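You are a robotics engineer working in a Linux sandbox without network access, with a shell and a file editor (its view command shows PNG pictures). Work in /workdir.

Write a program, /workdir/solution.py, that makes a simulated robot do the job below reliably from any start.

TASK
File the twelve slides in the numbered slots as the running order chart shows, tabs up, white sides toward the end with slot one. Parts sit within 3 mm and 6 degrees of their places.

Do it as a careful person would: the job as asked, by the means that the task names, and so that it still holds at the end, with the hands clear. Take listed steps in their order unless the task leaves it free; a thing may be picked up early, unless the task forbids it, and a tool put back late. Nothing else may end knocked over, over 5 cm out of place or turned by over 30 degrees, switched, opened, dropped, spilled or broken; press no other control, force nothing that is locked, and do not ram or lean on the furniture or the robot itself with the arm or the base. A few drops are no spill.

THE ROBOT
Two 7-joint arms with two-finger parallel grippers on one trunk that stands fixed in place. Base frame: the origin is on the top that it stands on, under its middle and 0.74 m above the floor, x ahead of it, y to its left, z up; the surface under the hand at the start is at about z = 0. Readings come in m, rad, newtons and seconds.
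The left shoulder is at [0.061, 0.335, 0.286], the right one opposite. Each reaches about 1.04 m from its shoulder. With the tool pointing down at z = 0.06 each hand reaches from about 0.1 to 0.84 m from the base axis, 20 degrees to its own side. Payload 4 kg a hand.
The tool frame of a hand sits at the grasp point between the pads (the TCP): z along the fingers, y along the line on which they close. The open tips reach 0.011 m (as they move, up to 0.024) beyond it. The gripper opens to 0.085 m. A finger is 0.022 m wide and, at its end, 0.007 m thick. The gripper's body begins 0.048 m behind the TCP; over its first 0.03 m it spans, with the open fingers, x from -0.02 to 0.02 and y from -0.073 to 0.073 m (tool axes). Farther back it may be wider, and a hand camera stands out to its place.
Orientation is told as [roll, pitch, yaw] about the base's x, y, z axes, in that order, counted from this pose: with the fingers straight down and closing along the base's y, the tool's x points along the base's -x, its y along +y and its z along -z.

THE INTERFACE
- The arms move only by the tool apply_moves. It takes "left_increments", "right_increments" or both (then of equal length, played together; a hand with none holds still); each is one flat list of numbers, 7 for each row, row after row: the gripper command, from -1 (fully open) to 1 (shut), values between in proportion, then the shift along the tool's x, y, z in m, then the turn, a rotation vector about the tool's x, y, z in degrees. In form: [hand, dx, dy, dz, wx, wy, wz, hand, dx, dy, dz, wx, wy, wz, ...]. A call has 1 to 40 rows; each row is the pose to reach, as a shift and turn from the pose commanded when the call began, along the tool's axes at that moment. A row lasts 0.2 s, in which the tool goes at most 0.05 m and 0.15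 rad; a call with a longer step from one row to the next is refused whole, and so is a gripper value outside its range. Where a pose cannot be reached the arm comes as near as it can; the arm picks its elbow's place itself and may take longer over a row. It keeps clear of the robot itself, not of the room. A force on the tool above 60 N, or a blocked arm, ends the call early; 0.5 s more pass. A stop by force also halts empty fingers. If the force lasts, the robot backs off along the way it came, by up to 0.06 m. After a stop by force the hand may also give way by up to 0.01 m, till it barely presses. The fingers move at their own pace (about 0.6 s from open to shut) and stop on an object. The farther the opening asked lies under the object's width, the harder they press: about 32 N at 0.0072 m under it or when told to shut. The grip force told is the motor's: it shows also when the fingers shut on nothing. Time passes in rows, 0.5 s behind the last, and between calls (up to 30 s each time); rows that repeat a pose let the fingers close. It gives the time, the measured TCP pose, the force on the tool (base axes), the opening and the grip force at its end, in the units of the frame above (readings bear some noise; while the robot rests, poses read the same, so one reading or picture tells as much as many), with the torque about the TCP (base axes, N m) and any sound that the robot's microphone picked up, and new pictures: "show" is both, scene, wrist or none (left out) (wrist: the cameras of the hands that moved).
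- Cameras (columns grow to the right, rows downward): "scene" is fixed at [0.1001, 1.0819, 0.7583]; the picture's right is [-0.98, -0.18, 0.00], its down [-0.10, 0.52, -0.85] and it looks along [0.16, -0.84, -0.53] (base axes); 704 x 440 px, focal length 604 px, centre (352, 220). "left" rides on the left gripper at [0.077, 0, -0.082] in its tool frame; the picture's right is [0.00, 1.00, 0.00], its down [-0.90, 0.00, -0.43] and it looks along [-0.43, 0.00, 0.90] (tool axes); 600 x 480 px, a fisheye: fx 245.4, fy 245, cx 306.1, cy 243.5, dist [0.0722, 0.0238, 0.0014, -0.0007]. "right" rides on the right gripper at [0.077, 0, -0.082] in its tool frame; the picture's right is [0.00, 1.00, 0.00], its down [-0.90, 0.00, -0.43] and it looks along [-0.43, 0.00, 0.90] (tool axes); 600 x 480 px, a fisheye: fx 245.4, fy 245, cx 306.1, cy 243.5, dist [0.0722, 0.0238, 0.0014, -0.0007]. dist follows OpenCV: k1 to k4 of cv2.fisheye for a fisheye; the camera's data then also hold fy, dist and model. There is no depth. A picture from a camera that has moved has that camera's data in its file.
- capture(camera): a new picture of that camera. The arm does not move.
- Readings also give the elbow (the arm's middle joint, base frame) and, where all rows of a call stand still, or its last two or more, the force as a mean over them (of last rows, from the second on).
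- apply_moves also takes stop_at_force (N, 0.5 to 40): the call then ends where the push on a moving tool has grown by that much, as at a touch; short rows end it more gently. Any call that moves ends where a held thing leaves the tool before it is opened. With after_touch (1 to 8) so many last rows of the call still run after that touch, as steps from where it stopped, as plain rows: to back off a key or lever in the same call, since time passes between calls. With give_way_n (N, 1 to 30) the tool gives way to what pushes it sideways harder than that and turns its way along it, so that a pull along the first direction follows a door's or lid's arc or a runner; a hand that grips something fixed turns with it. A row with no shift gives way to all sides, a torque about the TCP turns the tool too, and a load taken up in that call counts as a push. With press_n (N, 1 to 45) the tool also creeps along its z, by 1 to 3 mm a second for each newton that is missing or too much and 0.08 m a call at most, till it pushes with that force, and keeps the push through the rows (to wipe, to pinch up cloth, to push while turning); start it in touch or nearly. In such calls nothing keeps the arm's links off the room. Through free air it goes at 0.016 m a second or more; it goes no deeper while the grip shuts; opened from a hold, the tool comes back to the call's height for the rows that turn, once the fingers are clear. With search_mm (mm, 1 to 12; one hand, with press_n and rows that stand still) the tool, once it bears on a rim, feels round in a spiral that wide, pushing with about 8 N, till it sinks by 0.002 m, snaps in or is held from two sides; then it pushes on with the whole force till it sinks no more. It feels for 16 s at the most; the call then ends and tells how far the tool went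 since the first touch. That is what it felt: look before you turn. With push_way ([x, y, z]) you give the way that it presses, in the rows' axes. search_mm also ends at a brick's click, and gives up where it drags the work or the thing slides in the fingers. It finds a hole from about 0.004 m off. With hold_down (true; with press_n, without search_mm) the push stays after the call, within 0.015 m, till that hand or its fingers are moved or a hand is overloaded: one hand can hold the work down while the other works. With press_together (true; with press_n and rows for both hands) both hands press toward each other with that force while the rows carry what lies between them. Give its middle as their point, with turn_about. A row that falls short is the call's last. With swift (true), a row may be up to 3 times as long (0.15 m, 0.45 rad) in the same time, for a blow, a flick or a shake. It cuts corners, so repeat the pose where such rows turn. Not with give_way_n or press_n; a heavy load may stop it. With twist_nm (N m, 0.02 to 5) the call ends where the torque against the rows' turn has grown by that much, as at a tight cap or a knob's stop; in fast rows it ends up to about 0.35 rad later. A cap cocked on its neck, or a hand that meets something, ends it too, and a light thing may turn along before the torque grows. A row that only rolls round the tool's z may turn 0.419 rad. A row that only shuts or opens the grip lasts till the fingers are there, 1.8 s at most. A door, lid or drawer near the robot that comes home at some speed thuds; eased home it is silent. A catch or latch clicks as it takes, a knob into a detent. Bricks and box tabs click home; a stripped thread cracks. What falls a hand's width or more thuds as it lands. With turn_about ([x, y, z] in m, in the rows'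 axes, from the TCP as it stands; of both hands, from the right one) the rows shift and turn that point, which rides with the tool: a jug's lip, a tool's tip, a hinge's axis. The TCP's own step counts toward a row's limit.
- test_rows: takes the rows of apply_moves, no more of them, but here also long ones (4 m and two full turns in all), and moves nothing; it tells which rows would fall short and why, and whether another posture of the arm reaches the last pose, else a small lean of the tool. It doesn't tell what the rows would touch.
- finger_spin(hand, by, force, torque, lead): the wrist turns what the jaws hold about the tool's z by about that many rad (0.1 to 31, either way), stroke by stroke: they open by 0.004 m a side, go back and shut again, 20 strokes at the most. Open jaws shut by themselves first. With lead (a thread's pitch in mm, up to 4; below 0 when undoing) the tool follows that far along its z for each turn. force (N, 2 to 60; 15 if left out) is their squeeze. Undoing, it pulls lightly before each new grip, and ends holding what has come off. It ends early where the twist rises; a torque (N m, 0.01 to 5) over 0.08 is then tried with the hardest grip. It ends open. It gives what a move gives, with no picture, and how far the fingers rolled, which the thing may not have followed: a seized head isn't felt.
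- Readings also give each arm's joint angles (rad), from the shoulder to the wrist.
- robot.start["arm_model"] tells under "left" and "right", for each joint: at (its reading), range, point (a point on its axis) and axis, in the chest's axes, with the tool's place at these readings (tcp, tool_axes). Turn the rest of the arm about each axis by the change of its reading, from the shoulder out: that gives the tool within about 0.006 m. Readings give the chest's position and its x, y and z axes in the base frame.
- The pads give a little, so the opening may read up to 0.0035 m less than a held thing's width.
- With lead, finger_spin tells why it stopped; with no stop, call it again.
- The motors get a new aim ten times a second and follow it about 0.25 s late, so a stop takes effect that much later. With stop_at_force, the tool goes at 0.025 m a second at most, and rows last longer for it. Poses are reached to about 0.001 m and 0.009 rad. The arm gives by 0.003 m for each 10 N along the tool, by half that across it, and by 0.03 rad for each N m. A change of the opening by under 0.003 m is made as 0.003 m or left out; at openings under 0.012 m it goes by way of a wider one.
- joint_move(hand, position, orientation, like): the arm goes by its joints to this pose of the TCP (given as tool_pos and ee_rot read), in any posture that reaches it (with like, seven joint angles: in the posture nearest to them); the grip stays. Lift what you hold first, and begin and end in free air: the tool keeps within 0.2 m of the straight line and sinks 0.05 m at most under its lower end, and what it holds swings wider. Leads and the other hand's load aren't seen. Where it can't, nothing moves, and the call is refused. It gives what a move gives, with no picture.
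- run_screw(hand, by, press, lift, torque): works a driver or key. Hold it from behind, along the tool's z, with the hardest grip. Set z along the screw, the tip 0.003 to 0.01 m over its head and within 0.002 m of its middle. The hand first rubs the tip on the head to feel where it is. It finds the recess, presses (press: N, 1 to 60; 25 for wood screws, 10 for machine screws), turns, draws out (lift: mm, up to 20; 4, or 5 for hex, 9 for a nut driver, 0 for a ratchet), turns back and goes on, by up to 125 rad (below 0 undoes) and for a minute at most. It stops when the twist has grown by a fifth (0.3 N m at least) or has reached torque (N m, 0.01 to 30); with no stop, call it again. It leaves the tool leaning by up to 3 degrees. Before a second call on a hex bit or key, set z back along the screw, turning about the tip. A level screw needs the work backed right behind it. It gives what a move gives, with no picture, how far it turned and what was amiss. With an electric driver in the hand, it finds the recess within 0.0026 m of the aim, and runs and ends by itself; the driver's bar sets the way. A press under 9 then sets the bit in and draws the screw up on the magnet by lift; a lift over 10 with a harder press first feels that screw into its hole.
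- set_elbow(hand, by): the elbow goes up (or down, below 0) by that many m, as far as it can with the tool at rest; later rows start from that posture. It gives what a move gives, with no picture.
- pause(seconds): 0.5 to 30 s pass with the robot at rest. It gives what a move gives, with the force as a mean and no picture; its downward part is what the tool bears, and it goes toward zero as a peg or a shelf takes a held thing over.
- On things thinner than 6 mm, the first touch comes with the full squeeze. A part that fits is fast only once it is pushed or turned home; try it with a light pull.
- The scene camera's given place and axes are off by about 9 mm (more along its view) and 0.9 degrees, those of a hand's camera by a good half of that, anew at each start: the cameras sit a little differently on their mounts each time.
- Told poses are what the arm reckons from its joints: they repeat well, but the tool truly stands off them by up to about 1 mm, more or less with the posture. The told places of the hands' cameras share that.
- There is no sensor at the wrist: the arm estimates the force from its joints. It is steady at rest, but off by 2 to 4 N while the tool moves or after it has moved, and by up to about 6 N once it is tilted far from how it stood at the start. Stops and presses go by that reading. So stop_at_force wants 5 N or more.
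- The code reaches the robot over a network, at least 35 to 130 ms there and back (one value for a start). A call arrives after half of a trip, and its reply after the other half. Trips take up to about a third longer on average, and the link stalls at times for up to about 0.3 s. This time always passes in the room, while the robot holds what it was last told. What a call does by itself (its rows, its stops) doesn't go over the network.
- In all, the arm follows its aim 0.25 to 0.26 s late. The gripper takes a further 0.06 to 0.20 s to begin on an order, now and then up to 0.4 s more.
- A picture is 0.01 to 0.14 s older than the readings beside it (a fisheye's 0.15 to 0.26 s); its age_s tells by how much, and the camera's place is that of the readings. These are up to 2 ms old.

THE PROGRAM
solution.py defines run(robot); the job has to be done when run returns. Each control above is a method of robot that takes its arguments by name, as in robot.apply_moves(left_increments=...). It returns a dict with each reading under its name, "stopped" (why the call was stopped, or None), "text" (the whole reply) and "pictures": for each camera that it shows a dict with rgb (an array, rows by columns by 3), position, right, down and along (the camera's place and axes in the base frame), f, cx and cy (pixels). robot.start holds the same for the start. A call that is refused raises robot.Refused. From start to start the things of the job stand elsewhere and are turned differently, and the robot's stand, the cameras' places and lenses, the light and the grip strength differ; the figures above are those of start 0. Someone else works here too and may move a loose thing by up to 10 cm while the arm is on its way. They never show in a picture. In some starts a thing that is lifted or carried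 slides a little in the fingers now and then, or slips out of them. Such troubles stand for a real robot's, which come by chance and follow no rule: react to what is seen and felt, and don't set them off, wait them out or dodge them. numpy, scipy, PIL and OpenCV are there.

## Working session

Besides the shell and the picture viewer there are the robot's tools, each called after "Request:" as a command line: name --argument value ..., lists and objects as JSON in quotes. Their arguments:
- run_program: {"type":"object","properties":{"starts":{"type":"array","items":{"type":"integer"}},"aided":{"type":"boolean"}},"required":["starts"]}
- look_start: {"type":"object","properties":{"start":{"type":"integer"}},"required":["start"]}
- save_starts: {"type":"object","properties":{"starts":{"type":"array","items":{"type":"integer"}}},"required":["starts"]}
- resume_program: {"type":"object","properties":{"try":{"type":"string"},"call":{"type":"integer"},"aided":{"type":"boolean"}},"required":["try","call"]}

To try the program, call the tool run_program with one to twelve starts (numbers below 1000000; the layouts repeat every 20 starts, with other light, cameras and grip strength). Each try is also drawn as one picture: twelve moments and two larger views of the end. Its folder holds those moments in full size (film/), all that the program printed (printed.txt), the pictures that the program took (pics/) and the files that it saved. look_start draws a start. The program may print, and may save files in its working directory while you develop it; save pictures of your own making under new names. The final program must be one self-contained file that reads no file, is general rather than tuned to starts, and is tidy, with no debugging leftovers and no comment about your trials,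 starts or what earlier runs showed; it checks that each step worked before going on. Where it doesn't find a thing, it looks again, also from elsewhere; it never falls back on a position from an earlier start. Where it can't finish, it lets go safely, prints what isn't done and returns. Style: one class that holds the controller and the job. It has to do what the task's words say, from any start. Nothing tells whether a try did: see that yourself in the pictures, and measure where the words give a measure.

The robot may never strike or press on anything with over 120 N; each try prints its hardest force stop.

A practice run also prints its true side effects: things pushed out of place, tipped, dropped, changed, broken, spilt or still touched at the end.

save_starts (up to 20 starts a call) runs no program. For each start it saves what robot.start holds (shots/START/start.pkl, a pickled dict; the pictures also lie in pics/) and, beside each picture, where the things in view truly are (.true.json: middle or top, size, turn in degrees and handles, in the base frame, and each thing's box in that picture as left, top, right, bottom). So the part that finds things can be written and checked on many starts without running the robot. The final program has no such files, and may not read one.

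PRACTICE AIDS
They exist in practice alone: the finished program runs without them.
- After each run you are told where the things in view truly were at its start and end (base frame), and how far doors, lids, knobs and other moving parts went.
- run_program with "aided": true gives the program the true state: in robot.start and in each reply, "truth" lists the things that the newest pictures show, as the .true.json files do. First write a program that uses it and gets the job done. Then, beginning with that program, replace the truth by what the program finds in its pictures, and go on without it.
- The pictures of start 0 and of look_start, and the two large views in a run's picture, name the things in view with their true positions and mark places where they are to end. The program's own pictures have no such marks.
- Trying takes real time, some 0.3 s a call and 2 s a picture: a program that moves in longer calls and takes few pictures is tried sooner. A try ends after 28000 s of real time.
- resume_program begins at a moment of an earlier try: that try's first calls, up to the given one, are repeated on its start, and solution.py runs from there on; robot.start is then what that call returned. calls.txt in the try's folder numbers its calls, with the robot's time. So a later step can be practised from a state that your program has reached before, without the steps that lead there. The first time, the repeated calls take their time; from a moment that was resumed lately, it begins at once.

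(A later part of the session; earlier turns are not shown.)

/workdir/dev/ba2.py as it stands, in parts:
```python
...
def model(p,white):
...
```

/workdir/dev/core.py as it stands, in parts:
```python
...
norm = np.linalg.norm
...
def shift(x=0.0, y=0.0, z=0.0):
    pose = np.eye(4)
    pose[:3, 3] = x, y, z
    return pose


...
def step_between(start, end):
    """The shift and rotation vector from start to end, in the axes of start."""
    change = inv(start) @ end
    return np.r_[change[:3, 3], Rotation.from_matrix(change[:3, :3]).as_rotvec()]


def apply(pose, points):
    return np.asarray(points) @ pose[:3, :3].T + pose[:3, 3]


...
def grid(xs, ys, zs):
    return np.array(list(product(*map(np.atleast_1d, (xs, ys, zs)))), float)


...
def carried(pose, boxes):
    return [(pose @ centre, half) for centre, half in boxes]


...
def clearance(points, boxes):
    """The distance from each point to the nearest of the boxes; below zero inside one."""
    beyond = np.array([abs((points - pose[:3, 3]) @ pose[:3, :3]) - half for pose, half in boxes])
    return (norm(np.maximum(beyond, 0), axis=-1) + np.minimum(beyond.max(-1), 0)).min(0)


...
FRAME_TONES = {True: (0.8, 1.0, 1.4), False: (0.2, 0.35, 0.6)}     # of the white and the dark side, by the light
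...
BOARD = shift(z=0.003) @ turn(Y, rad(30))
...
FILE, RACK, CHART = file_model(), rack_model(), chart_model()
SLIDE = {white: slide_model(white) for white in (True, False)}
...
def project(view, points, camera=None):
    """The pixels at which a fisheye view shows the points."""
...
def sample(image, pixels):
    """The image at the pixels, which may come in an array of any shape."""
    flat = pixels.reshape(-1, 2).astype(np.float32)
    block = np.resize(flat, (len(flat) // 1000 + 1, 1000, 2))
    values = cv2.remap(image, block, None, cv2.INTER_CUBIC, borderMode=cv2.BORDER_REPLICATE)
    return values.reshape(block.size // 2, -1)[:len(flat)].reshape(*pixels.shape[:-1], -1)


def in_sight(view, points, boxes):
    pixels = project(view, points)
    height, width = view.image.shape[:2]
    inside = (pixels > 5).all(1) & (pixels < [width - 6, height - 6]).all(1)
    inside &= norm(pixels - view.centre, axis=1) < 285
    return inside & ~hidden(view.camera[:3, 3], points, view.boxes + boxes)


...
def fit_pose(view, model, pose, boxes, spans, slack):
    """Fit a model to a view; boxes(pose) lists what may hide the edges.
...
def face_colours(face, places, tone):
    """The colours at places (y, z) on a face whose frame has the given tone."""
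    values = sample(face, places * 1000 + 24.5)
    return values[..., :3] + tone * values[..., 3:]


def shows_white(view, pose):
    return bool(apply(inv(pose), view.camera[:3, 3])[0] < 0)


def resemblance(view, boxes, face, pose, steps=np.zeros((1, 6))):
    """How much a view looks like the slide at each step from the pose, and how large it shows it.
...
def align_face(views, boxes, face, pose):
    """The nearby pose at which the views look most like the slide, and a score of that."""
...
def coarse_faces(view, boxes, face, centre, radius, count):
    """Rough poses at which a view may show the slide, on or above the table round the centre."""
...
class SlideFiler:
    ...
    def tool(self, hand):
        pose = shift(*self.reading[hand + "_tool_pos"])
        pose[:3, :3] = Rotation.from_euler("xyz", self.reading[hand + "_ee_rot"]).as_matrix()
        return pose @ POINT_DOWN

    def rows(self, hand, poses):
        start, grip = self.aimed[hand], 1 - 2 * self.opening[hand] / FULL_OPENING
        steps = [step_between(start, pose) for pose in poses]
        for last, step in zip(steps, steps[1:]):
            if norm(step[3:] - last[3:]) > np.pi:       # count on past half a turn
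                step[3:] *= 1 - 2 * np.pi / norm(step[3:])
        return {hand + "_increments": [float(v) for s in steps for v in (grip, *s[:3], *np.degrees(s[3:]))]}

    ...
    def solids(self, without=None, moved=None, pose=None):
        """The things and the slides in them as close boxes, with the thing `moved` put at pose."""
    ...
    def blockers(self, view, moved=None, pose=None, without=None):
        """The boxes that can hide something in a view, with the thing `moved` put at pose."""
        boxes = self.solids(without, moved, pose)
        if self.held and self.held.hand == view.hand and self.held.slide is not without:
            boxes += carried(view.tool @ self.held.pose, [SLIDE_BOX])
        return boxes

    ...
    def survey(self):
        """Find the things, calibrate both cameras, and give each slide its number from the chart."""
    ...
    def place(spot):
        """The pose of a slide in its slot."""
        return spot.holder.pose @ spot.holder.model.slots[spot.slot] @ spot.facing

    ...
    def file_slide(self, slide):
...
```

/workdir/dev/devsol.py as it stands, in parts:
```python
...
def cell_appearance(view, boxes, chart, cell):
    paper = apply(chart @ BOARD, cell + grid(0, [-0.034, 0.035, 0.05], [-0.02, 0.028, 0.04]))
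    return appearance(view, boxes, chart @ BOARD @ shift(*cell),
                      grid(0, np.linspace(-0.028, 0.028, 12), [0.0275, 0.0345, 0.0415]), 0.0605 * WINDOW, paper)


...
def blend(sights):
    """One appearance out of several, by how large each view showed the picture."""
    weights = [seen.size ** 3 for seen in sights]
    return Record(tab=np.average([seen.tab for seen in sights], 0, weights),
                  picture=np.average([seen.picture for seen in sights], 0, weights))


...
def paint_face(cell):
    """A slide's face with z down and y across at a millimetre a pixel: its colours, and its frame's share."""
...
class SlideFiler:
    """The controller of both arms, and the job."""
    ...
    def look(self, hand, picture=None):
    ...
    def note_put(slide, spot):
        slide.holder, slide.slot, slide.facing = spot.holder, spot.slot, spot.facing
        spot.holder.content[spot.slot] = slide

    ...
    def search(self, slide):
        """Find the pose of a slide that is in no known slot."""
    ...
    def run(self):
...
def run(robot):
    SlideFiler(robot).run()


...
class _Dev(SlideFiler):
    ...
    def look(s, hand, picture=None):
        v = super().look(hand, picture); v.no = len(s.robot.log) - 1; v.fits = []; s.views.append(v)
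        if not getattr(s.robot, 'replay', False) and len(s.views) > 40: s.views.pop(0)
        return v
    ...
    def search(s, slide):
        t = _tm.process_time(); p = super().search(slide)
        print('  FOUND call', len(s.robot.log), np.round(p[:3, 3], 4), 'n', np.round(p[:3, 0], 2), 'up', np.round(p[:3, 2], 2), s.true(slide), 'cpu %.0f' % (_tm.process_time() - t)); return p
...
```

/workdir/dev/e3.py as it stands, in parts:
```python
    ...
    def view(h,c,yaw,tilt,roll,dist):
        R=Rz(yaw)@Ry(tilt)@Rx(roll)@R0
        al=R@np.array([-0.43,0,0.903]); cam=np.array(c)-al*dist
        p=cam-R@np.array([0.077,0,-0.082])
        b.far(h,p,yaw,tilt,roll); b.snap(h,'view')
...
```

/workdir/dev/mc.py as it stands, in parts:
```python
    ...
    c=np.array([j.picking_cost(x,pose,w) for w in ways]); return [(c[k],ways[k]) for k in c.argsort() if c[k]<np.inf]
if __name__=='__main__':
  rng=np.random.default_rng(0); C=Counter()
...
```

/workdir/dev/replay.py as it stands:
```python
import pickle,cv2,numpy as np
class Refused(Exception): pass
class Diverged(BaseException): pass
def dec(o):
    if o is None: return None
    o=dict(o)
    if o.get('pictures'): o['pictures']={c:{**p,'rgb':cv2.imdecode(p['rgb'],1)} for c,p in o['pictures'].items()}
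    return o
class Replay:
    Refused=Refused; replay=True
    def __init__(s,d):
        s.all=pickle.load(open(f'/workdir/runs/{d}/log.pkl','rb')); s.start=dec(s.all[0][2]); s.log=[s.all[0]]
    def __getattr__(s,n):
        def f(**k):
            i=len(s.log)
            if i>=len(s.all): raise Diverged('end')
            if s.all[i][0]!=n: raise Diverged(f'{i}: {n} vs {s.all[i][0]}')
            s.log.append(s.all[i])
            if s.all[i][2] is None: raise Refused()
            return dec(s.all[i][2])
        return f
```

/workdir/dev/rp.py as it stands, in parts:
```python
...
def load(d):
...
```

View /tmp/m.png

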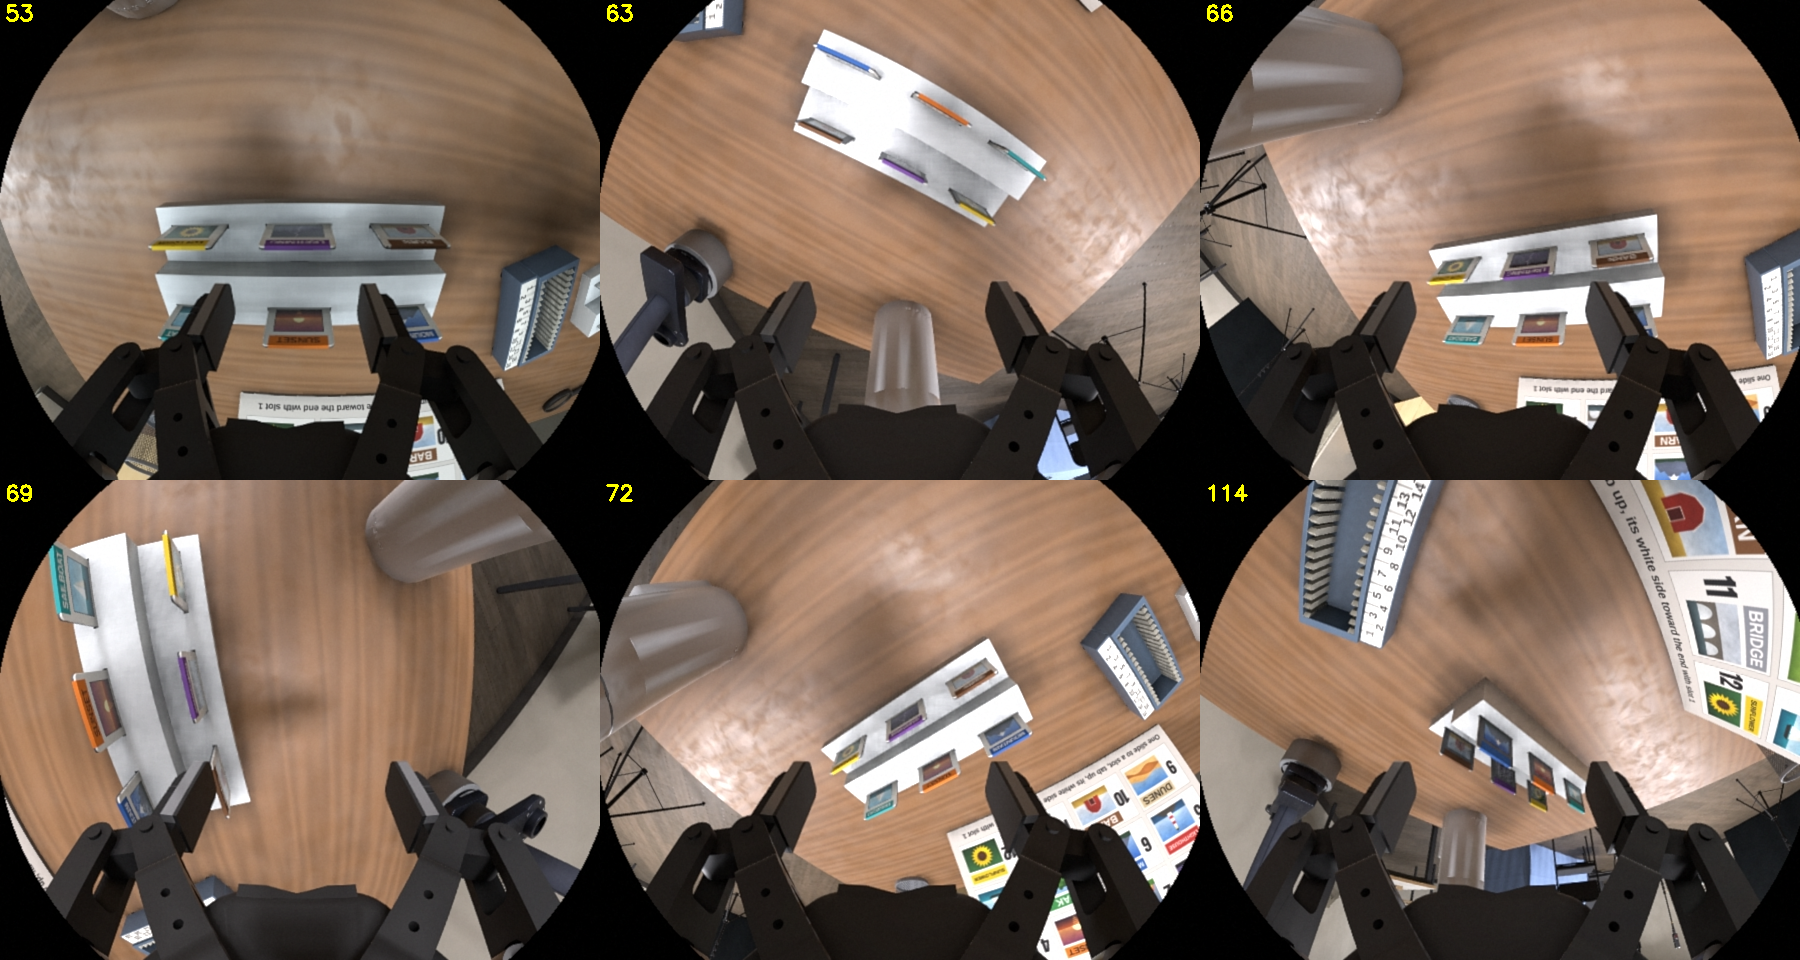

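```bash
cd /workdir/dev && cat h4.py f1.py fc.py; cat > cv.py <<'E'
# cache: replay a run, keep job state and all (view, pose, slide number, kind) of holds and seats
import sys,pickle,io,contextlib,numpy as np,devsol as N
from replay import *
def collect(run):
    R=Replay(run); j=N._Dev(R); N._Dev.views=[]; out=[]
    mh=j.measure_hold; se=j.seated; ss=j.study_slides; rv={}
    def m(view):
        ok=mh(view); out.append(('hold',view,view.tool@j.held.pose,j.held.slide.number,j.blockers(view,without=j.held.slide))); return ok
    def s(view,slide):
        r=se(view,slide); out.append(('seat',view,r.pose,slide.number,j.blockers(view,without=slide))); return r
    def t(hand,rack,views):
        ss(hand,rack,views)
        for x in rack.content.values(): rv[id(x)]=[(v,j.place(x),j.blockers(v,without=x)) for v in views]
    j.measure_hold=m; j.seated=s; j.study_slides=t
    j.search=lambda s:(_ for _ in ()).throw(Diverged('search'))
    with contextlib.redirect_stdout(io.StringIO()):
        try: j.survey(); [j.file_slide(x) for x in j.slides]
        except Diverged as e: why=e
        else: why='end'
    print(run,why,len(out))
    return j,out,[rv[id(x)] for x in j.slides]
def rect(view,pose,n=100):
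    g=(np.arange(n)+.5)/n*.06-.03; side=-1 if N.shows_white(view,pose) else 1
    p=N.grid(side*.0015,g,g); return (N.sample(view.image,N.project(view,N.apply(pose,p)))/view.white).reshape(n,n,3).swapaxes(0,1)[::-1]
def templ(face,tone,n=100):
    g=(np.arange(n)+.5)/n*.06-.03; return N.face_colours(face,N.grid(0,g,g)[:,1:],tone).reshape(n,n,3).swapaxes(0,1)[::-1]
if __name__=='__main__':
    import cv2
    j,out,rv=collect(sys.argv[1]); rows=[]
    for k in range(12):
        ims=[templ(j.slides[k].face,.8),templ(j.slides[k].face,.35)]
        for v,p,b in rv[k]: v.white=j.white[v.hand]; ims.append(rect(v,p))
        ims=(ims+[ims[0]*0]*8)[:8]
        ims+=[rect(v,p) for kind,v,p,n,b in out if n==k][:7]
        rows.append(np.hstack((ims+[ims[0]*0]*15)[:15]))
    cv2.imwrite('/tmp/m.png',np.clip(np.vstack(rows)[...,::-1]*230,0,255).astype(np.uint8))
E
time python3 cv.py 016_start43
```

```text
from fc import *
import hm
E=[]
for d in sys.argv[1:]:
    cells,white,V=info(d); j=N.SlideFiler.__new__(N.SlideFiler); last=None
    for v,p0,boxes,t,k,key in hm.collect(d):
        v.image=cv2.GaussianBlur(np.asarray(cv2.imdecode(v.png,1),np.float32),(0,0),0.6); v.white=white[v.hand]
        if key!=last: j.held=N.Record(slide=N.Record(face=N.paint_face(cells[k])),pose=p0); last=key
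        j.blockers=lambda view,without=None: boxes
        v.fits=[]; j.measure_hold(v); P=N.apply(N.inv(j.held.pose),N.FINGERS); P=P[(abs(P[:,1])<.026)&(P[:,2]<.0265)]
        if len(P): E.append((P[:,0].min()*1000,N.shows_white(v,v.tool@p0)))
E=np.array(E)
for w in (0,1): q=E[E[:,1]==w,0]; print(w,len(q),q.mean().round(2),q.std().round(2),np.sort(q)[:8].round(1),np.sort(q)[-5:].round(1))
from fc import *
import time
for d,n,name in (('013_start14',90,'rainbow'),('013_start16',307,'sunflower'),('013_start19',282,'barn'),('011_start8',235,'sailboat'),('011_start6',169,'lighthouse')):
    cells,white,V=info(d); x=V[n]; v=ready(x,white); faces=N.paint_face(cells[ORDER.index(name)]); t=[t for t in x.truth if name in t['name']][0]
    t0=time.time(); P=N.coarse_faces(v,[],faces,np.array(t['centre'])+[.03,.04,0],0.2,8); t1=time.time()
    F=[N.align_face([v],x.solids,faces,p) for p in P]
    print(d,name,t['centre'],t['yaw'],'time %.1f %.1f'%(t1-t0,time.time()-t1))
    for i in np.argsort([-f.score for f in F])[:6]:
        f=F[i]; print('   rank',i//2,'%.2f'%f.score,(f.pose[:3,3]*1000).round(),'normal',f.pose[:3,0].round(2),'up',f.pose[:3,2].round(2))
# per run: faces + white balance (from the run's own program's survey), and all views
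import sys,os,io,pickle,contextlib,importlib.util,numpy as np
from replay import *
import devsol as N
N._VERB=False
ORDER='lightning rainbow sunset moon lighthouse mountain oak sailboat dunes barn bridge sunflower'.split()
def own(d):
    sp=importlib.util.spec_from_file_location('m',f'/workdir/runs/{d}/solution.py'); S=importlib.util.module_from_spec(sp); sys.dont_write_bytecode=True; sp.loader.exec_module(S); return S
def info(d):
    c=f'/tmp/fc_{d}.pkl'
    if os.path.exists(c): return pickle.load(open(c,'rb'))
    S=own(d); r=Replay(d); sights=[[] for _ in range(12)]; white={}; V={}
    ca=S.cell_appearance; sa=S.slide_appearance
    def ca2(view,boxes,chart,cell):
        k=[i for i in range(12) if S.CELLS[i] is cell][0]; sights[k]+=filter(None,[N.cell_appearance(view,boxes,chart,cell)]); return ca(view,boxes,chart,cell)
    def sa2(view,*a):
        o=sa(view,*a)
        if o: white[view.hand]=o.white
        return o
    S.cell_appearance=ca2; S.slide_appearance=sa2
    class J(S._Dev):
        def look(s,hand,picture=None):
            v=super().look(hand,picture); e=r.all[v.no][2]
            if s.slides: V[v.no]=S.Record(v=v,truth=e.get('truth'),png=e['pictures'][hand]['rgb'],solids=s.blockers(v),things=[(t.model.name,t.pose) for t in s.things])
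            return v
    with contextlib.redirect_stdout(io.StringIO()):
        try: J(r).run()
        except (Diverged,Exception) as e: pass
    for x in V.values(): x.v.image=None; x.v.fits=None
    o=([N.blend(s) for s in sights],white,V); pickle.dump(o,open(c,'wb')); return o
def ready(x,white):
    v=x.v; v.image=cv2.GaussianBlur(np.asarray(cv2.imdecode(x.png,1),np.float32),(0,0),0.6); v.white=white[v.hand]; return v
016_start43 end 60
real	0m20.034s
user	0m22.956s
sys	0m0.508s
```

View /tmp/m.png

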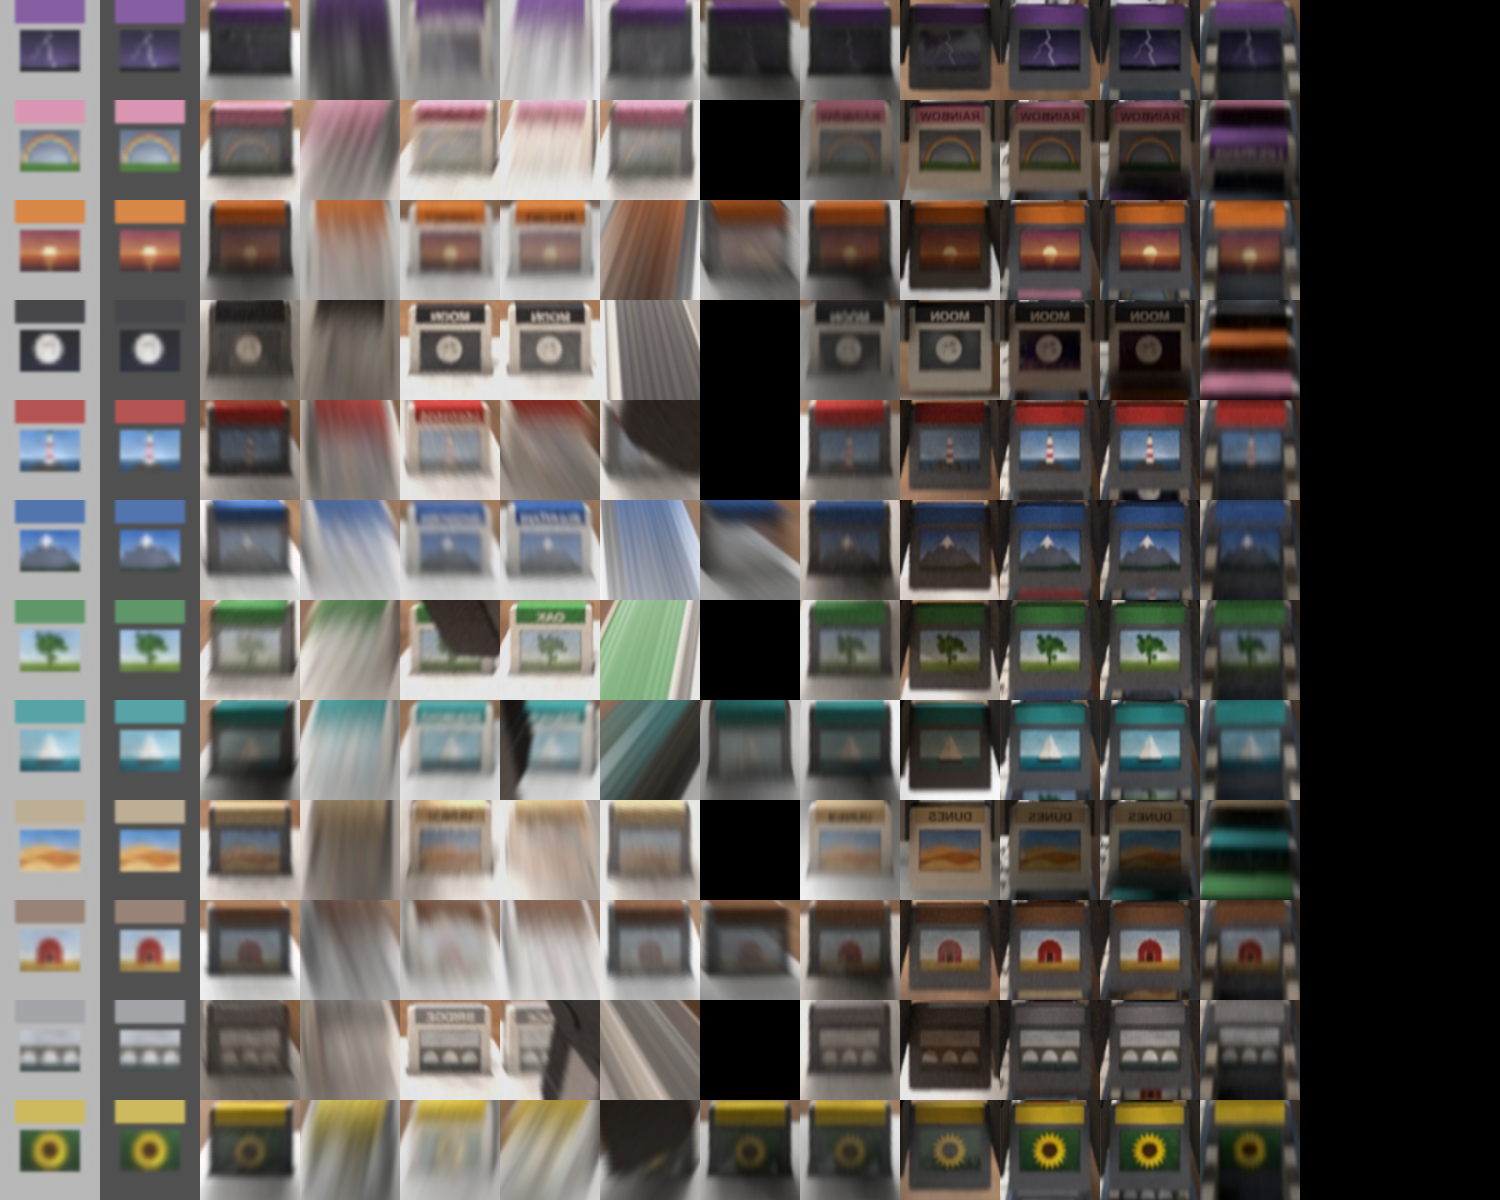

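```bash
cd /workdir/dev && cat > ep.py <<'E'
# search episodes of earlier runs, as snapshots that the present code can use
import sys,os,io,pickle,contextlib,importlib.util,numpy as np,cv2
from replay import *
import devsol as N
N._VERB=False
ORDER='lightning rainbow sunset moon lighthouse mountain oak sailboat dunes barn bridge sunflower'.split()
def own(d):
    sp=importlib.util.spec_from_file_location('m',f'/workdir/runs/{d}/solution.py'); S=importlib.util.module_from_spec(sp); sys.dont_write_bytecode=True; sp.loader.exec_module(S); return S
def snap(j):
    return dict(things=[(t.model.name,t.pose,{s:(x.number,x.facing) for s,x in t.content.items()}) for t in j.things],mount=dict(j.mount),white=dict(j.white),clutter=j.clutter)
def episodes(d):
    c=f'/workdir/dev/cache/ep_{d}.pkl'
    if os.path.exists(c): return pickle.load(open(c,'rb'))
    S=own(d); r=Replay(d); E=[]; chart=[]; cur=[None]; racks=[]
    ca=S.cell_appearance
    def ca2(view,boxes,pose,cell):
        if not chart or chart[-1][0] is not view: chart.append((view,pose))
        return ca(view,boxes,pose,cell)
    S.cell_appearance=ca2
    D=S._Dev; look=D.look; search=D.search
    def look2(s,hand,picture=None):
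        v=look(s,hand,picture); v.png=r.all[v.no][2]['pictures'][hand]['rgb']; v.truth=r.all[v.no][2].get('truth')
        if cur[0] is not None: cur[0]['views'].append(v)
        return v
    def search2(s,slide):
        cur[0]=e=dict(run=d,k=slide.number,lies=slide.lies,state=snap(s),views=[],call=len(r.log),found=None); E.append(e)
        e['found']=search(s,slide); cur[0]=None; return e['found']
    D.look=look2; D.search=search2
    with contextlib.redirect_stdout(io.StringIO()):
        try: D(r).run()
        except (Diverged,Exception) as e: why=repr(e)
        else: why='end'
    for v in D.views: v.image=None; v.fits=None
    for e in E:
        e['true']=next((t for v in e['views'] for t in v.truth or [] if t['name']==ORDER[e['k']]+' slide'),None)
    st=dict(r.all[0][2]); st['pictures']={h:{k:v for k,v in p.items() if k!='rgb'} for h,p in st['pictures'].items()}
    o=dict(E=E,chart=chart,start=st,why=why); pickle.dump(o,open(c,'wb')); return o
def ready(v,white):
    if v.image is None: v.image=cv2.GaussianBlur(np.asarray(cv2.imdecode(v.png,1),np.float32),(0,0),0.6)
    v.white=white[v.hand]; return v
def cells(o,white):
    S=[[] for _ in N.CELLS]
    for v,p in o['chart']:
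        for s,c in zip(S,N.CELLS): s+=filter(None,[N.cell_appearance(ready(v,white),[],p,c)])
    return [N.blend(s) for s in S]
def restore(j,st,faces):
    j.slides=[N.Record(number=k,face=faces[k],holder=None,lies=None,failed=[]) for k in range(12)]; j.things=[]; j.racks=[]
    for name,pose,content in st['things']:
        t=N.Record(model={'file':N.FILE,'rack':N.RACK,'chart':N.CHART}[name],pose=pose,content={}); j.things.append(t)
        if name=='rack': j.racks.append(t)
        else: setattr(j,name,t)
        for s,(k,f) in content.items(): j.note_put(j.slides[k],N.Record(holder=t,slot=s,facing=f))
    j.mount,j.white,j.clutter=st['mount'],st['white'],st['clutter']; return j
def job(o,e):
    j=restore(N.SlideFiler(N.Record(start=o['start'])),e['state'],[N.paint_face(c) for c in cells(o,e['state']['white'])])
    j.slides[e['k']].lies=e['lies']; return j,[ready(v,j.white) for v in e['views']]
if __name__=='__main__':
    for d in sys.argv[1:]:
        o=episodes(d); print(d,o['why'],[(e['k'],e['call'],len(e['views']),e['true'] and e['true']['centre']) for e in o['E']],flush=True)
E
mkdir -p cache; cd ../runs; L=$(grep -l -E "inspect #|FOUND" */printed.txt | cut -d/ -f1); echo $L; cd ../dev; export OMP_NUM_THREADS=1 OPENBLAS_NUM_THREADS=1; time (echo $L | xargs -n1 -P2 timeout 550 python3 ep.py)
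```

```text
014_start0 014_start1 015_start1 015_start2 015_start5 015_start8 016_start41 016_start45
014_start0 end [(0, 62, 3, [0.447, -0.073, 0.002]), (0, 83, 3, [0.459, -0.12, 0.002]), (1, 144, 4, [0.356, 0.116, 0.002]), (1, 168, 3, [0.299, 0.12, 0.002]), (2, 237, 3, [0.506, -0.139, 0.002]), (3, 303, 3, [0.402, 0.15, 0.002])]
014_start1 RuntimeError('slide 3 would not go into its slot') [(0, 65, 7, [0.34, -0.016, 0.002]), (0, 97, 3, [0.42, -0.08, 0.002]), (1, 136, 14, [0.236, 0.267, 0.025]), (2, 188, 7, [0.426, -0.118, 0.002]), (2, 223, 3, [0.419, -0.12, 0.002])]
015_start2 RuntimeError("slide 2 has fallen where it can't be picked up") [(0, 64, 7, [0.193, -0.027, 0.002]), (0, 99, 6, [0.221, -0.039, 0.002]), (1, 170, 3, [0.365, 0.328, 0.018])]
015_start1 RuntimeError("slide 4 has fallen where it can't be picked up") [(0, 65, 3, [0.347, -0.007, 0.002]), (0, 85, 3, [0.42, -0.08, 0.002]), (1, 124, 10, [0.27, 0.195, 0.025]), (1, 168, 3, [0.26, 0.151, 0.002]), (2, 232, 3, [0.329, -0.03, 0.002]), (2, 254, 3, [0.421, -0.04, 0.002]), (3, 318, 6, [0.325, 0.084, 0.048])]
015_start8 RuntimeError("slide 1 has fallen where it can't be picked up") [(0, 65, 3, [0.084, 0.04, 0.002])]
016_start41 end [(0, 60, 20, [0.274, -0.201, 0.031])]
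015_start5 RuntimeError('slide 4 could not be found') [(0, 64, 4, [0.338, -0.079, 0.002]), (0, 88, 3, [0.34, -0.08, 0.002]), (1, 128, 4, [0.246, 0.204, 0.002]), (1, 154, 3, [0.18, 0.2, 0.002]), (2, 220, 3, [0.205, 0.04, 0.002]), (3, 283, 30, [0.328, 0.111, 0.023])]
016_start45 end [(1, 110, 7, [0.207, 0.298, 0.031]), (8, 326, 6, [0.205, 0.302, 0.036])]/workdir/runs/014_start1/solution.py:581: RuntimeWarning: divide by zero encountered in divide
  return colours / np.sqrt((colours ** 2 + noise ** 2).sum(1, keepdims=True))
/workdir/runs/014_start1/solution.py:593: RuntimeWarning: invalid value encountered in matmul
  return ((pattern(seen, 0.04) @ pattern(expected, 0).T).max(1),
/workdir/runs/014_start1/solution.py:581: RuntimeWarning: invalid value encountered in divide
  return colours / np.sqrt((colours ** 2 + noise ** 2).sum(1, keepdims=True))
/workdir/runs/014_start0/solution.py:581: RuntimeWarning: divide by zero encountered in divide
  return colours / np.sqrt((colours ** 2 + noise ** 2).sum(1, keepdims=True))
/workdir/runs/014_start0/solution.py:593: RuntimeWarning: invalid value encountered in matmul
  return ((pattern(seen, 0.04) @ pattern(expected, 0).T).max(1),

real	6m43.714s
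user	12m57.038s
sys	0m12.965s
```

```bash
cd /workdir/dev && cat > c4.py <<'E'
from ep import *
rows=[]
for d in ('016_start41','015_start5','014_start0'):
    o=episodes(d); w=o['E'][0]['state']['white']; ims=[]
    for c in N.CELLS:
        best=max(((N.cell_appearance(ready(v,w),[],p,c),v,p) for v,p in o['chart']),key=lambda t:t[0].size if t[0] else 0); a,v,p=best
        P=N.grid(0,np.arange(35,-35,-.35)/1000,np.arange(48,-24,-.35)/1000)
        im=(N.sample(v.image,N.project(v,N.apply(p@N.BOARD@N.shift(*c),P)))/a.white).reshape(200,-1,3).swapaxes(0,1).copy()
        for z in (27.5,34.5,41.5):
            for y in np.linspace(-28,28,12): im[int((48-z)/.35),int((35-y)/.35)]=0,1,0
        ims.append(im)
    rows+= [np.hstack(ims[:6]),np.hstack(ims[6:])]
cv2.imwrite('/tmp/m.png',np.clip(np.vstack(rows)[...,::-1]*230,0,255).astype(np.uint8))
E
python3 c4.py
```

```text
(no output)
```

View /tmp/m.png

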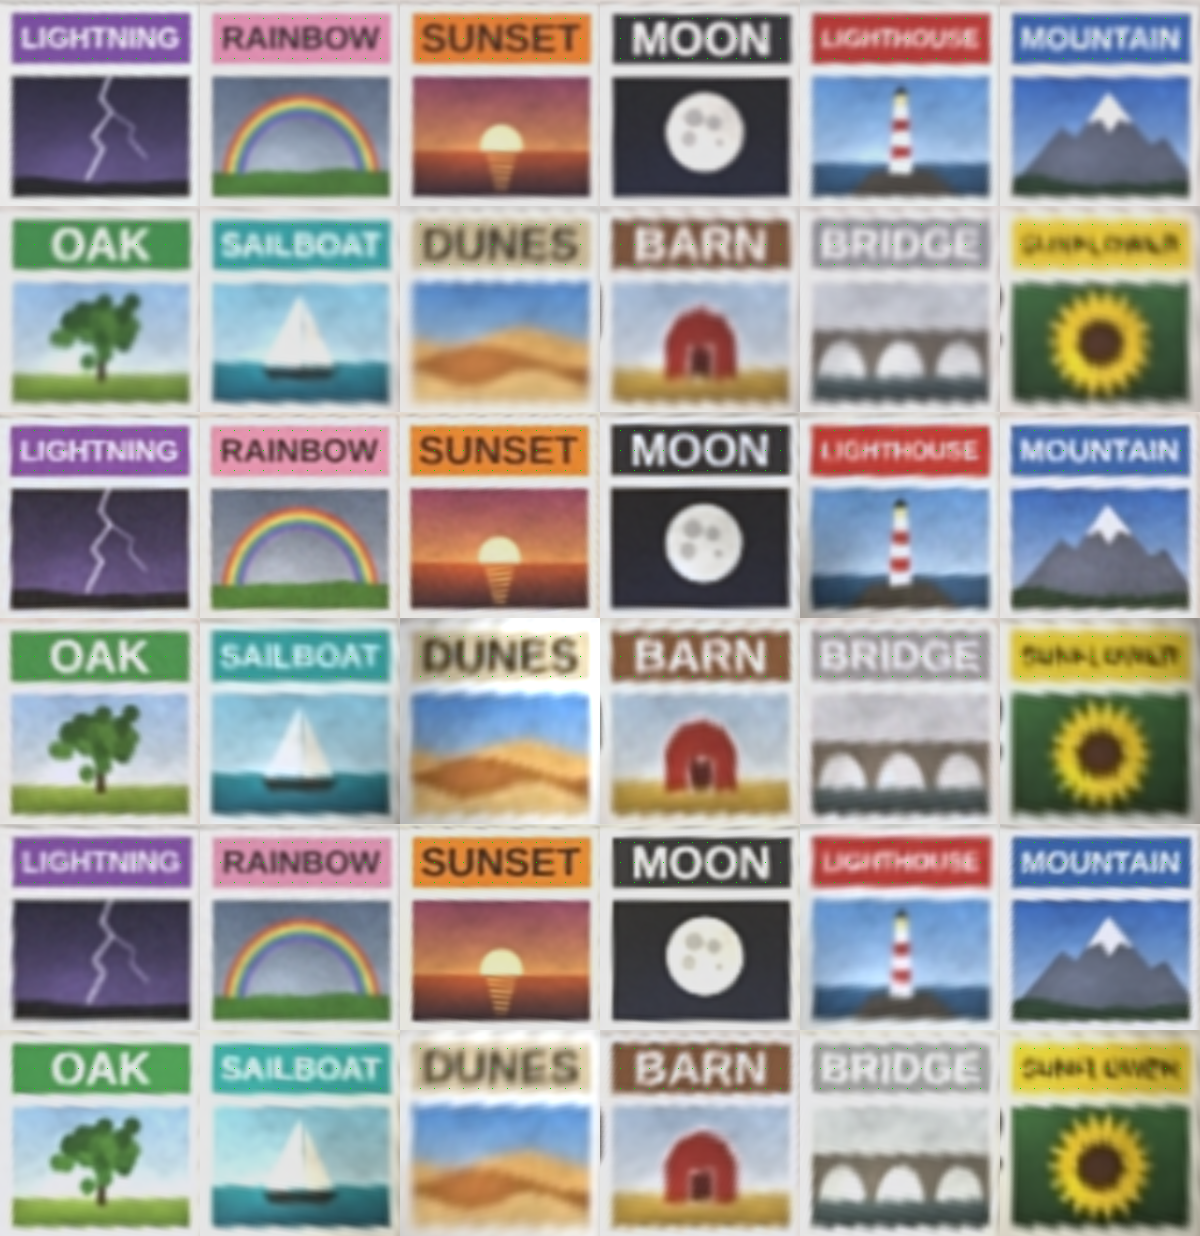

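```bash
cd /workdir/dev && cat > ng.py <<'E'
# candidates (true and false) of the episodes
from ep import *
def cands(d):
    o=episodes(d); out=[]; rng=np.random.default_rng(1)
    for ei,e in enumerate(o['E']):
        j,V=job(o,e); k=e['k']; boxes=j.solids(); T=np.array(e['true']['centre'])
        others=[p for x in j.slides if x.holder for p in N.carried(j.place(x),[N.SLIDE_BOX])]
        ruled=j.body+N.carried(j.chart.pose,N.CHART.solids)+others
        for i in range(0,len(V),3 if len(V)<12 else 4):
            idx=list(range(len(V)))[min(i,len(V)-3):][:3]; vs=[V[n] for n in idx]; v=V[i]
            ids=[k]+list(rng.choice([x for x in (0,0,3,3,5,9,9,10,10,1,2,4,6,7,8,11) if x!=k],3,replace=False))
            aim=v.camera[:3,3]+v.camera[:3,2]*(-v.camera[2,3]/v.camera[2,2]); aim=.5*(aim+v.camera[:3,3]*[1,1,0])
            for q in dict.fromkeys(ids):
                f=j.slides[q].face; P=N.coarse_faces(v,ruled,f,aim,.24,8)
                G=sorted((N.align_face([v],boxes,f,p) for p in P),key=lambda g:-g.score)
                if q!=k: G=[g for g in G if N.norm(g.pose[:3,3]-T)>.04]
                for g in G[:5]:
                    a=N.align_face(vs,boxes,f,g.pose); a=N.align_face(vs,boxes,f,a.pose)
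                    out.append(dict(run=d,ep=ei,k=q,lost=q==k,views=idx,first=g.score,score=a.score,pose=a.pose,err=N.norm(a.pose[:3,3]-T)))
        if e['found'] is not None:
            idx=list(range(len(V)))[-3:]; a=N.align_face([V[n] for n in idx],boxes,j.slides[k].face,e['found'])
            out.append(dict(run=d,ep=ei,k=k,lost=True,views=idx,first=1,score=a.score,pose=a.pose,err=N.norm(a.pose[:3,3]-T)))
        for v in V: v.image=None
    pickle.dump(out,open(f'cache/ng_{d}.pkl','wb')); print(d,len(out),flush=True)
if __name__=='__main__': cands(sys.argv[1])
E
export OMP_NUM_THREADS=1 OPENBLAS_NUM_THREADS=1; time (ls cache | grep ep_ | sed 's/ep_//;s/.pkl//' | xargs -n1 -P2 python3 ng.py)
```

```text
014_start0 141
014_start1 234
015_start2 118
015_start1 222
015_start8 16
016_start41 96
016_start45 102
Still running in the background as job /tmp/bash_jobs.1000/03b469e6c8d3 (pid 5393).
```

```bash
cd /workdir/dev && cat > ft.py <<'E'
from ep import *
import glob
def load():
    for f in sorted(glob.glob('cache/ng_*.pkl')):
        C=pickle.load(open(f,'rb')); o=episodes(C[0]['run'])
        for ei,e in enumerate(o['E']):
            j,V=job(o,e)
            seen=[]
            for c in C:
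                if c['ep']!=ei: continue
                if not c['lost'] and c['err']<.035: continue
                if any(s['k']==c['k'] and s['views']==c['views'] and N.norm(N.step_between(s['pose'],c['pose'])*[1,1,1,.02,.02,.02])<.005 for s in seen): continue
                seen.append(c); c['true']=c['lost'] and c['err']<.005; c['near']=c['lost'] and c['err']<.035
                yield j,[V[n] for n in c['views']],c
            for v in V: v.image=None
G=N.grid(0,np.linspace(-.024,.024,7),np.linspace(-.024,.024,7))
def feats(j,vs,c):
    boxes=j.solids(); p=c['pose']; f=j.slides[c['k']].face; sh=[]; w=[]; ch=[]
    for v in vs:
        r,size=N.resemblance(v,boxes,f,p); white=N.shows_white(v,p)
        fit=N.fit_pose(v,N.SLIDE[white],p,lambda _:boxes,spans=(.0002,.001,.001,0,0,0),slack=(.001,.001,.001,.02,.02,.02))
        sh.append(fit.share); w.append(size)
        pts=N.FACE+N.X*(-.0015 if white else .0015); pts=pts[N.in_sight(v,N.apply(p,pts),boxes)]
        if len(pts)<20: ch.append(0); continue
        a=N.sample(v.image,N.project(v,N.apply(p,pts)))/v.white; b=N.face_colours(f,pts[:,1:],N.FRAME_TONES[white][1])
        def chroma(x):
            x=np.log(np.maximum(x,0)+.1); x=x-x.mean(1,keepdims=True); x=x-x.mean(0); return x.ravel()
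        a,b=chroma(a),chroma(b); ch.append(a@b/np.sqrt((a**2+.01**2).sum()*(b**2+.01**2).sum()))
    w=np.array(w); cl=N.clearance(N.apply(p,G),boxes+[N.TABLE])
    return dict(share=np.dot(sh,w)/(w.sum()+.06),chroma=np.dot(ch,w)/(w.sum()+.06),size=w.sum(),pen=cl.min(),pen2=np.percentile(cl,25))
if __name__=='__main__':
    R=[]
    for j,vs,c in load():
        if c['score']>.5 or c['true']: c.update(feats(j,vs,c)); R.append(c)
    pickle.dump(R,open('cache/ft.pkl','wb'))
    def show(c): print('%s e%d k%-2d v%-2d sc %.2f sh %.2f ch %5.2f size %.1f pen %5.1f %5.1f err %3.0f'%(c['run'][1:].replace('_start','/'),c['ep'],c['k'],c['views'][0],c['score'],c['share'],c['chroma'],c['size'],c['pen']*1e3,c['pen2']*1e3,c['err']*1e3),c['pose'][:3,3].round(3),'nz %.1f'%c['pose'][2,0])
    T=[c for c in R if c['true']]; F=[c for c in R if not c['near']]; print(len(T),len(F))
    print('true, lowest'); [show(c) for c in sorted(T,key=lambda c:c['score']+c['share'])[:22]]
    print('false, highest'); [show(c) for c in sorted(F,key=lambda c:-c['score']-c['share'])[:22]]
    print('false, highest score'); [show(c) for c in sorted(F,key=lambda c:-c['score'])[:12]]
E
time python3 ft.py
```

```text
Traceback (most recent call last):
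  File "/workdir/dev/ft.py", line 34, in <module>
    if c['score']>.5 or c['true']: c.update(feats(j,vs,c)); R.append(c)
                                            ~~~~~^^^^^^^^
  File "/workdir/dev/ft.py", line 21, in feats
    fit=N.fit_pose(v,N.SLIDE[white],p,lambda _:boxes,spans=(.0002,.001,.001,0,0,0),slack=(.001,.001,.001,.02,.02,.02))
  File "/workdir/dev/devsol.py", line 1620, in fit_pose
    if hasattr(view, 'fits'): view.fits.append((model, f))
                              ^^^^^^^^^^^^^^^^
AttributeError: 'NoneType' object has no attribute 'append'

real	0m0.626s
user	0m0.699s
sys	0m0.075s
```

```bash
cd /workdir/dev && sed -i 's/    v.white=white\[v.hand\]; return v/    v.white=white[v.hand]; v.fits=[]; return v/' ep.py && time python3 ft.py
```

```text
34 227
true, lowest
14/1 e3 k2  v0  sc 0.43 sh 0.51 ch  0.59 size 2.4 pen -22.0 -13.8 err   3 [ 0.426 -0.121  0.   ] nz -0.4
15/5 e5 k3  v27 sc 0.77 sh 0.33 ch  0.07 size 1.3 pen  -2.8   5.7 err   1 [0.328 0.112 0.023] nz 0.7
15/5 e5 k3  v8  sc 0.77 sh 0.62 ch -0.27 size 0.7 pen  -0.8   2.6 err   1 [0.329 0.11  0.023] nz 0.8
15/5 e5 k3  v24 sc 0.83 sh 0.73 ch  0.50 size 1.9 pen   0.2   5.3 err   1 [0.328 0.111 0.024] nz 0.7
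16/45 e0 k1  v4  sc 0.75 sh 0.84 ch  0.72 size 1.1 pen  -6.2  -1.3 err   2 [0.206 0.297 0.03 ] nz -0.0
15/2 e1 k0  v3  sc 0.70 sh 0.90 ch  0.87 size 2.4 pen   1.3   1.6 err   1 [ 0.221 -0.04   0.002] nz 1.0
15/5 e3 k1  v0  sc 0.74 sh 0.92 ch  0.86 size 2.8 pen  -0.2   0.8 err   1 [0.18  0.2   0.001] nz -1.0
15/1 e2 k1  v7  sc 0.85 sh 0.83 ch  0.82 size 1.3 pen   0.3   8.3 err   1 [0.27  0.194 0.024] nz -0.0
15/1 e6 k3  v3  sc 0.87 sh 0.81 ch  0.33 size 1.7 pen  -1.3   1.8 err   1 [0.325 0.083 0.047] nz 0.2
15/1 e4 k2  v0  sc 0.89 sh 0.80 ch  0.90 size 2.5 pen   1.4   2.1 err   1 [ 0.329 -0.029  0.003] nz 1.0
15/1 e3 k1  v0  sc 0.87 sh 0.84 ch  0.89 size 2.5 pen   0.3   1.5 err   2 [0.261 0.15  0.002] nz 1.0
15/2 e2 k1  v0  sc 0.88 sh 0.85 ch  0.88 size 2.3 pen   1.0   2.1 err   1 [0.365 0.328 0.018] nz -1.0
16/45 e1 k8  v3  sc 0.88 sh 0.86 ch  0.89 size 1.5 pen  -7.7   6.0 err   1 [0.204 0.302 0.035] nz 0.1
15/5 e2 k1  v1  sc 0.86 sh 0.89 ch  0.90 size 2.5 pen   0.2   0.8 err   1 [0.246 0.204 0.001] nz -1.0
15/8 e0 k0  v0  sc 0.86 sh 0.89 ch  0.81 size 2.6 pen   1.7   1.7 err   0 [0.084 0.04  0.002] nz -1.0
15/1 e5 k2  v0  sc 0.91 sh 0.84 ch  0.93 size 2.6 pen   1.2   1.5 err   1 [ 0.42  -0.04   0.002] nz 1.0
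15/5 e1 k0  v0  sc 0.89 sh 0.88 ch  0.78 size 2.6 pen   0.3   1.3 err   1 [ 0.339 -0.081  0.002] nz -1.0
15/1 e0 k0  v0  sc 0.90 sh 0.88 ch  0.78 size 2.7 pen   0.3   1.0 err   1 [ 0.346 -0.007  0.001] nz -1.0
14/0 e4 k2  v0  sc 0.91 sh 0.88 ch  0.95 size 2.8 pen  -0.9  -0.3 err   2 [ 0.506 -0.139  0.   ] nz 1.0
14/0 e0 k0  v0  sc 0.88 sh 0.91 ch  0.78 size 2.8 pen  -0.3   0.3 err   2 [ 0.447 -0.072  0.001] nz -1.0
15/5 e0 k0  v1  sc 0.91 sh 0.88 ch  0.75 size 2.5 pen   1.2   1.6 err   1 [ 0.337 -0.079  0.002] nz -1.0
14/0 e2 k1  v1  sc 0.88 sh 0.91 ch  0.90 size 2.6 pen   0.2   0.9 err   1 [0.356 0.117 0.001] nz -1.0
false, highest
15/1 e6 k0  v0  sc 0.66 sh 0.87 ch  0.38 size 0.4 pen  -7.6  -3.4 err 123 [0.435 0.13  0.016] nz -0.2
15/1 e2 k9  v7  sc 0.64 sh 0.86 ch  0.60 size 1.8 pen  -7.2  -0.8 err 110 [0.284 0.304 0.034] nz 0.0
15/1 e2 k6  v7  sc 0.55 sh 0.88 ch  0.30 size 1.9 pen  -5.6   0.2 err 110 [0.284 0.303 0.035] nz -0.0
15/1 e2 k5  v7  sc 0.52 sh 0.89 ch -0.12 size 0.9 pen  -7.7  -2.9 err 113 [0.286 0.307 0.031] nz -0.1
14/1 e3 k0  v0  sc 0.59 sh 0.81 ch  0.18 size 0.4 pen  -7.1  -3.6 err 248 [0.434 0.13  0.018] nz -0.1
15/1 e5 k11 v0  sc 0.68 sh 0.68 ch  0.44 size 0.4 pen  -1.9  -0.5 err 228 [ 0.56  -0.214  0.051] nz -0.6
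14/1 e4 k3  v0  sc 0.80 sh 0.55 ch  0.50 size 0.5 pen  -1.6   5.0 err 150 [ 0.562 -0.152  0.031] nz -0.8
15/5 e5 k0  v8  sc 0.55 sh 0.79 ch  0.12 size 0.3 pen  -7.2  -3.5 err  75 [0.293 0.177 0.017] nz -0.1
15/1 e2 k5  v7  sc 0.63 sh 0.67 ch  0.05 size 0.9 pen  -3.0  -1.9 err 132 [0.38  0.261 0.056] nz -0.6
15/2 e0 k9  v4  sc 0.62 sh 0.67 ch  0.62 size 0.3 pen  -7.0  -0.3 err 196 [ 0.386 -0.041  0.033] nz -0.4
15/2 e0 k9  v4  sc 0.64 sh 0.63 ch  0.58 size 0.6 pen   2.8   9.2 err 186 [ 0.373 -0.051  0.043] nz 0.0
15/5 e5 k1  v24 sc 0.70 sh 0.54 ch -0.07 size 1.3 pen  -5.1  -0.5 err  73 [0.293 0.175 0.023] nz -0.1
15/5 e0 k6  v0  sc 0.71 sh 0.53 ch  0.34 size 0.4 pen  -1.8   2.7 err 233 [ 0.563 -0.127  0.041] nz -0.9
15/1 e2 k5  v7  sc 0.60 sh 0.62 ch -0.12 size 1.2 pen  -5.0   0.3 err 115 [0.29  0.308 0.03 ] nz -0.7
16/41 e0 k0  v17 sc 0.70 sh 0.49 ch  0.07 size 1.1 pen  -5.6  -2.1 err 277 [0.3   0.075 0.022] nz -0.2
15/5 e5 k3  v12 sc 0.75 sh 0.44 ch  0.29 size 0.3 pen  -2.0   3.4 err 219 [0.526 0.018 0.032] nz -0.6
15/5 e5 k3  v12 sc 0.73 sh 0.46 ch -0.48 size 0.8 pen  -0.4   3.9 err 303 [ 0.55  -0.095  0.035] nz -1.0
15/2 e1 k0  v3  sc 0.60 sh 0.59 ch -0.39 size 0.6 pen  -5.5  -1.4 err 175 [ 0.313 -0.186  0.026] nz -0.8
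14/0 e5 k3  v0  sc 0.62 sh 0.57 ch  0.13 size 0.8 pen  -0.9   3.6 err 226 [0.6   0.048 0.042] nz -0.9
15/5 e4 k0  v0  sc 0.68 sh 0.51 ch  0.18 size 0.8 pen  -5.1  -2.5 err 162 [0.292 0.175 0.021] nz -0.1
15/5 e4 k11 v0  sc 0.66 sh 0.51 ch  0.32 size 0.3 pen  -1.6   5.2 err 386 [ 0.548 -0.124  0.067] nz 0.0
15/8 e0 k10 v0  sc 0.72 sh 0.45 ch  0.16 size 1.4 pen  -7.2  -3.2 err  58 [ 0.114 -0.008  0.014] nz 1.0
false, highest score
14/1 e4 k3  v0  sc 0.80 sh 0.55 ch  0.50 size 0.5 pen  -1.6   5.0 err 150 [ 0.562 -0.152  0.031] nz -0.8
15/1 e4 k7  v0  sc 0.76 sh 0.31 ch  0.32 size 1.3 pen  -5.6  -2.7 err  85 [ 0.267 -0.088  0.014] nz 1.0
15/1 e4 k7  v0  sc 0.76 sh 0.27 ch  0.21 size 1.2 pen  -6.9  -3.0 err  76 [ 0.344 -0.094  0.039] nz 1.0
15/5 e5 k3  v12 sc 0.75 sh 0.44 ch  0.29 size 0.3 pen  -2.0   3.4 err 219 [0.526 0.018 0.032] nz -0.6
15/1 e2 k10 v3  sc 0.74 sh 0.34 ch  0.36 size 0.3 pen -41.7 -30.5 err 153 [ 0.382  0.289 -0.021] nz 0.7
15/5 e5 k3  v12 sc 0.73 sh 0.46 ch -0.48 size 0.8 pen  -0.4   3.9 err 303 [ 0.55  -0.095  0.035] nz -1.0
15/1 e2 k10 v3  sc 0.73 sh 0.29 ch  0.36 size 0.3 pen -40.2 -26.3 err 151 [ 0.383  0.286 -0.018] nz 0.7
15/5 e5 k10 v24 sc 0.72 sh 0.34 ch  0.13 size 1.0 pen  -3.6  -2.7 err  77 [0.335 0.187 0.032] nz 1.0
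15/8 e0 k10 v0  sc 0.72 sh 0.45 ch  0.16 size 1.4 pen  -7.2  -3.2 err  58 [ 0.114 -0.008  0.014] nz 1.0
15/5 e5 k9  v12 sc 0.72 sh 0.27 ch  0.75 size 1.5 pen  -2.0  -0.2 err 183 [0.509 0.098 0.047] nz -0.7
15/2 e2 k9  v0  sc 0.71 sh 0.33 ch  0.56 size 0.9 pen  -9.1  -3.1 err 310 [0.119 0.14  0.03 ] nz 1.0
15/5 e0 k6  v0  sc 0.71 sh 0.53 ch  0.34 size 0.4 pen  -1.8   2.7 err 233 [ 0.563 -0.127  0.041] nz -0.9
real	0m21.306s
user	0m21.202s
sys	0m0.292s
```

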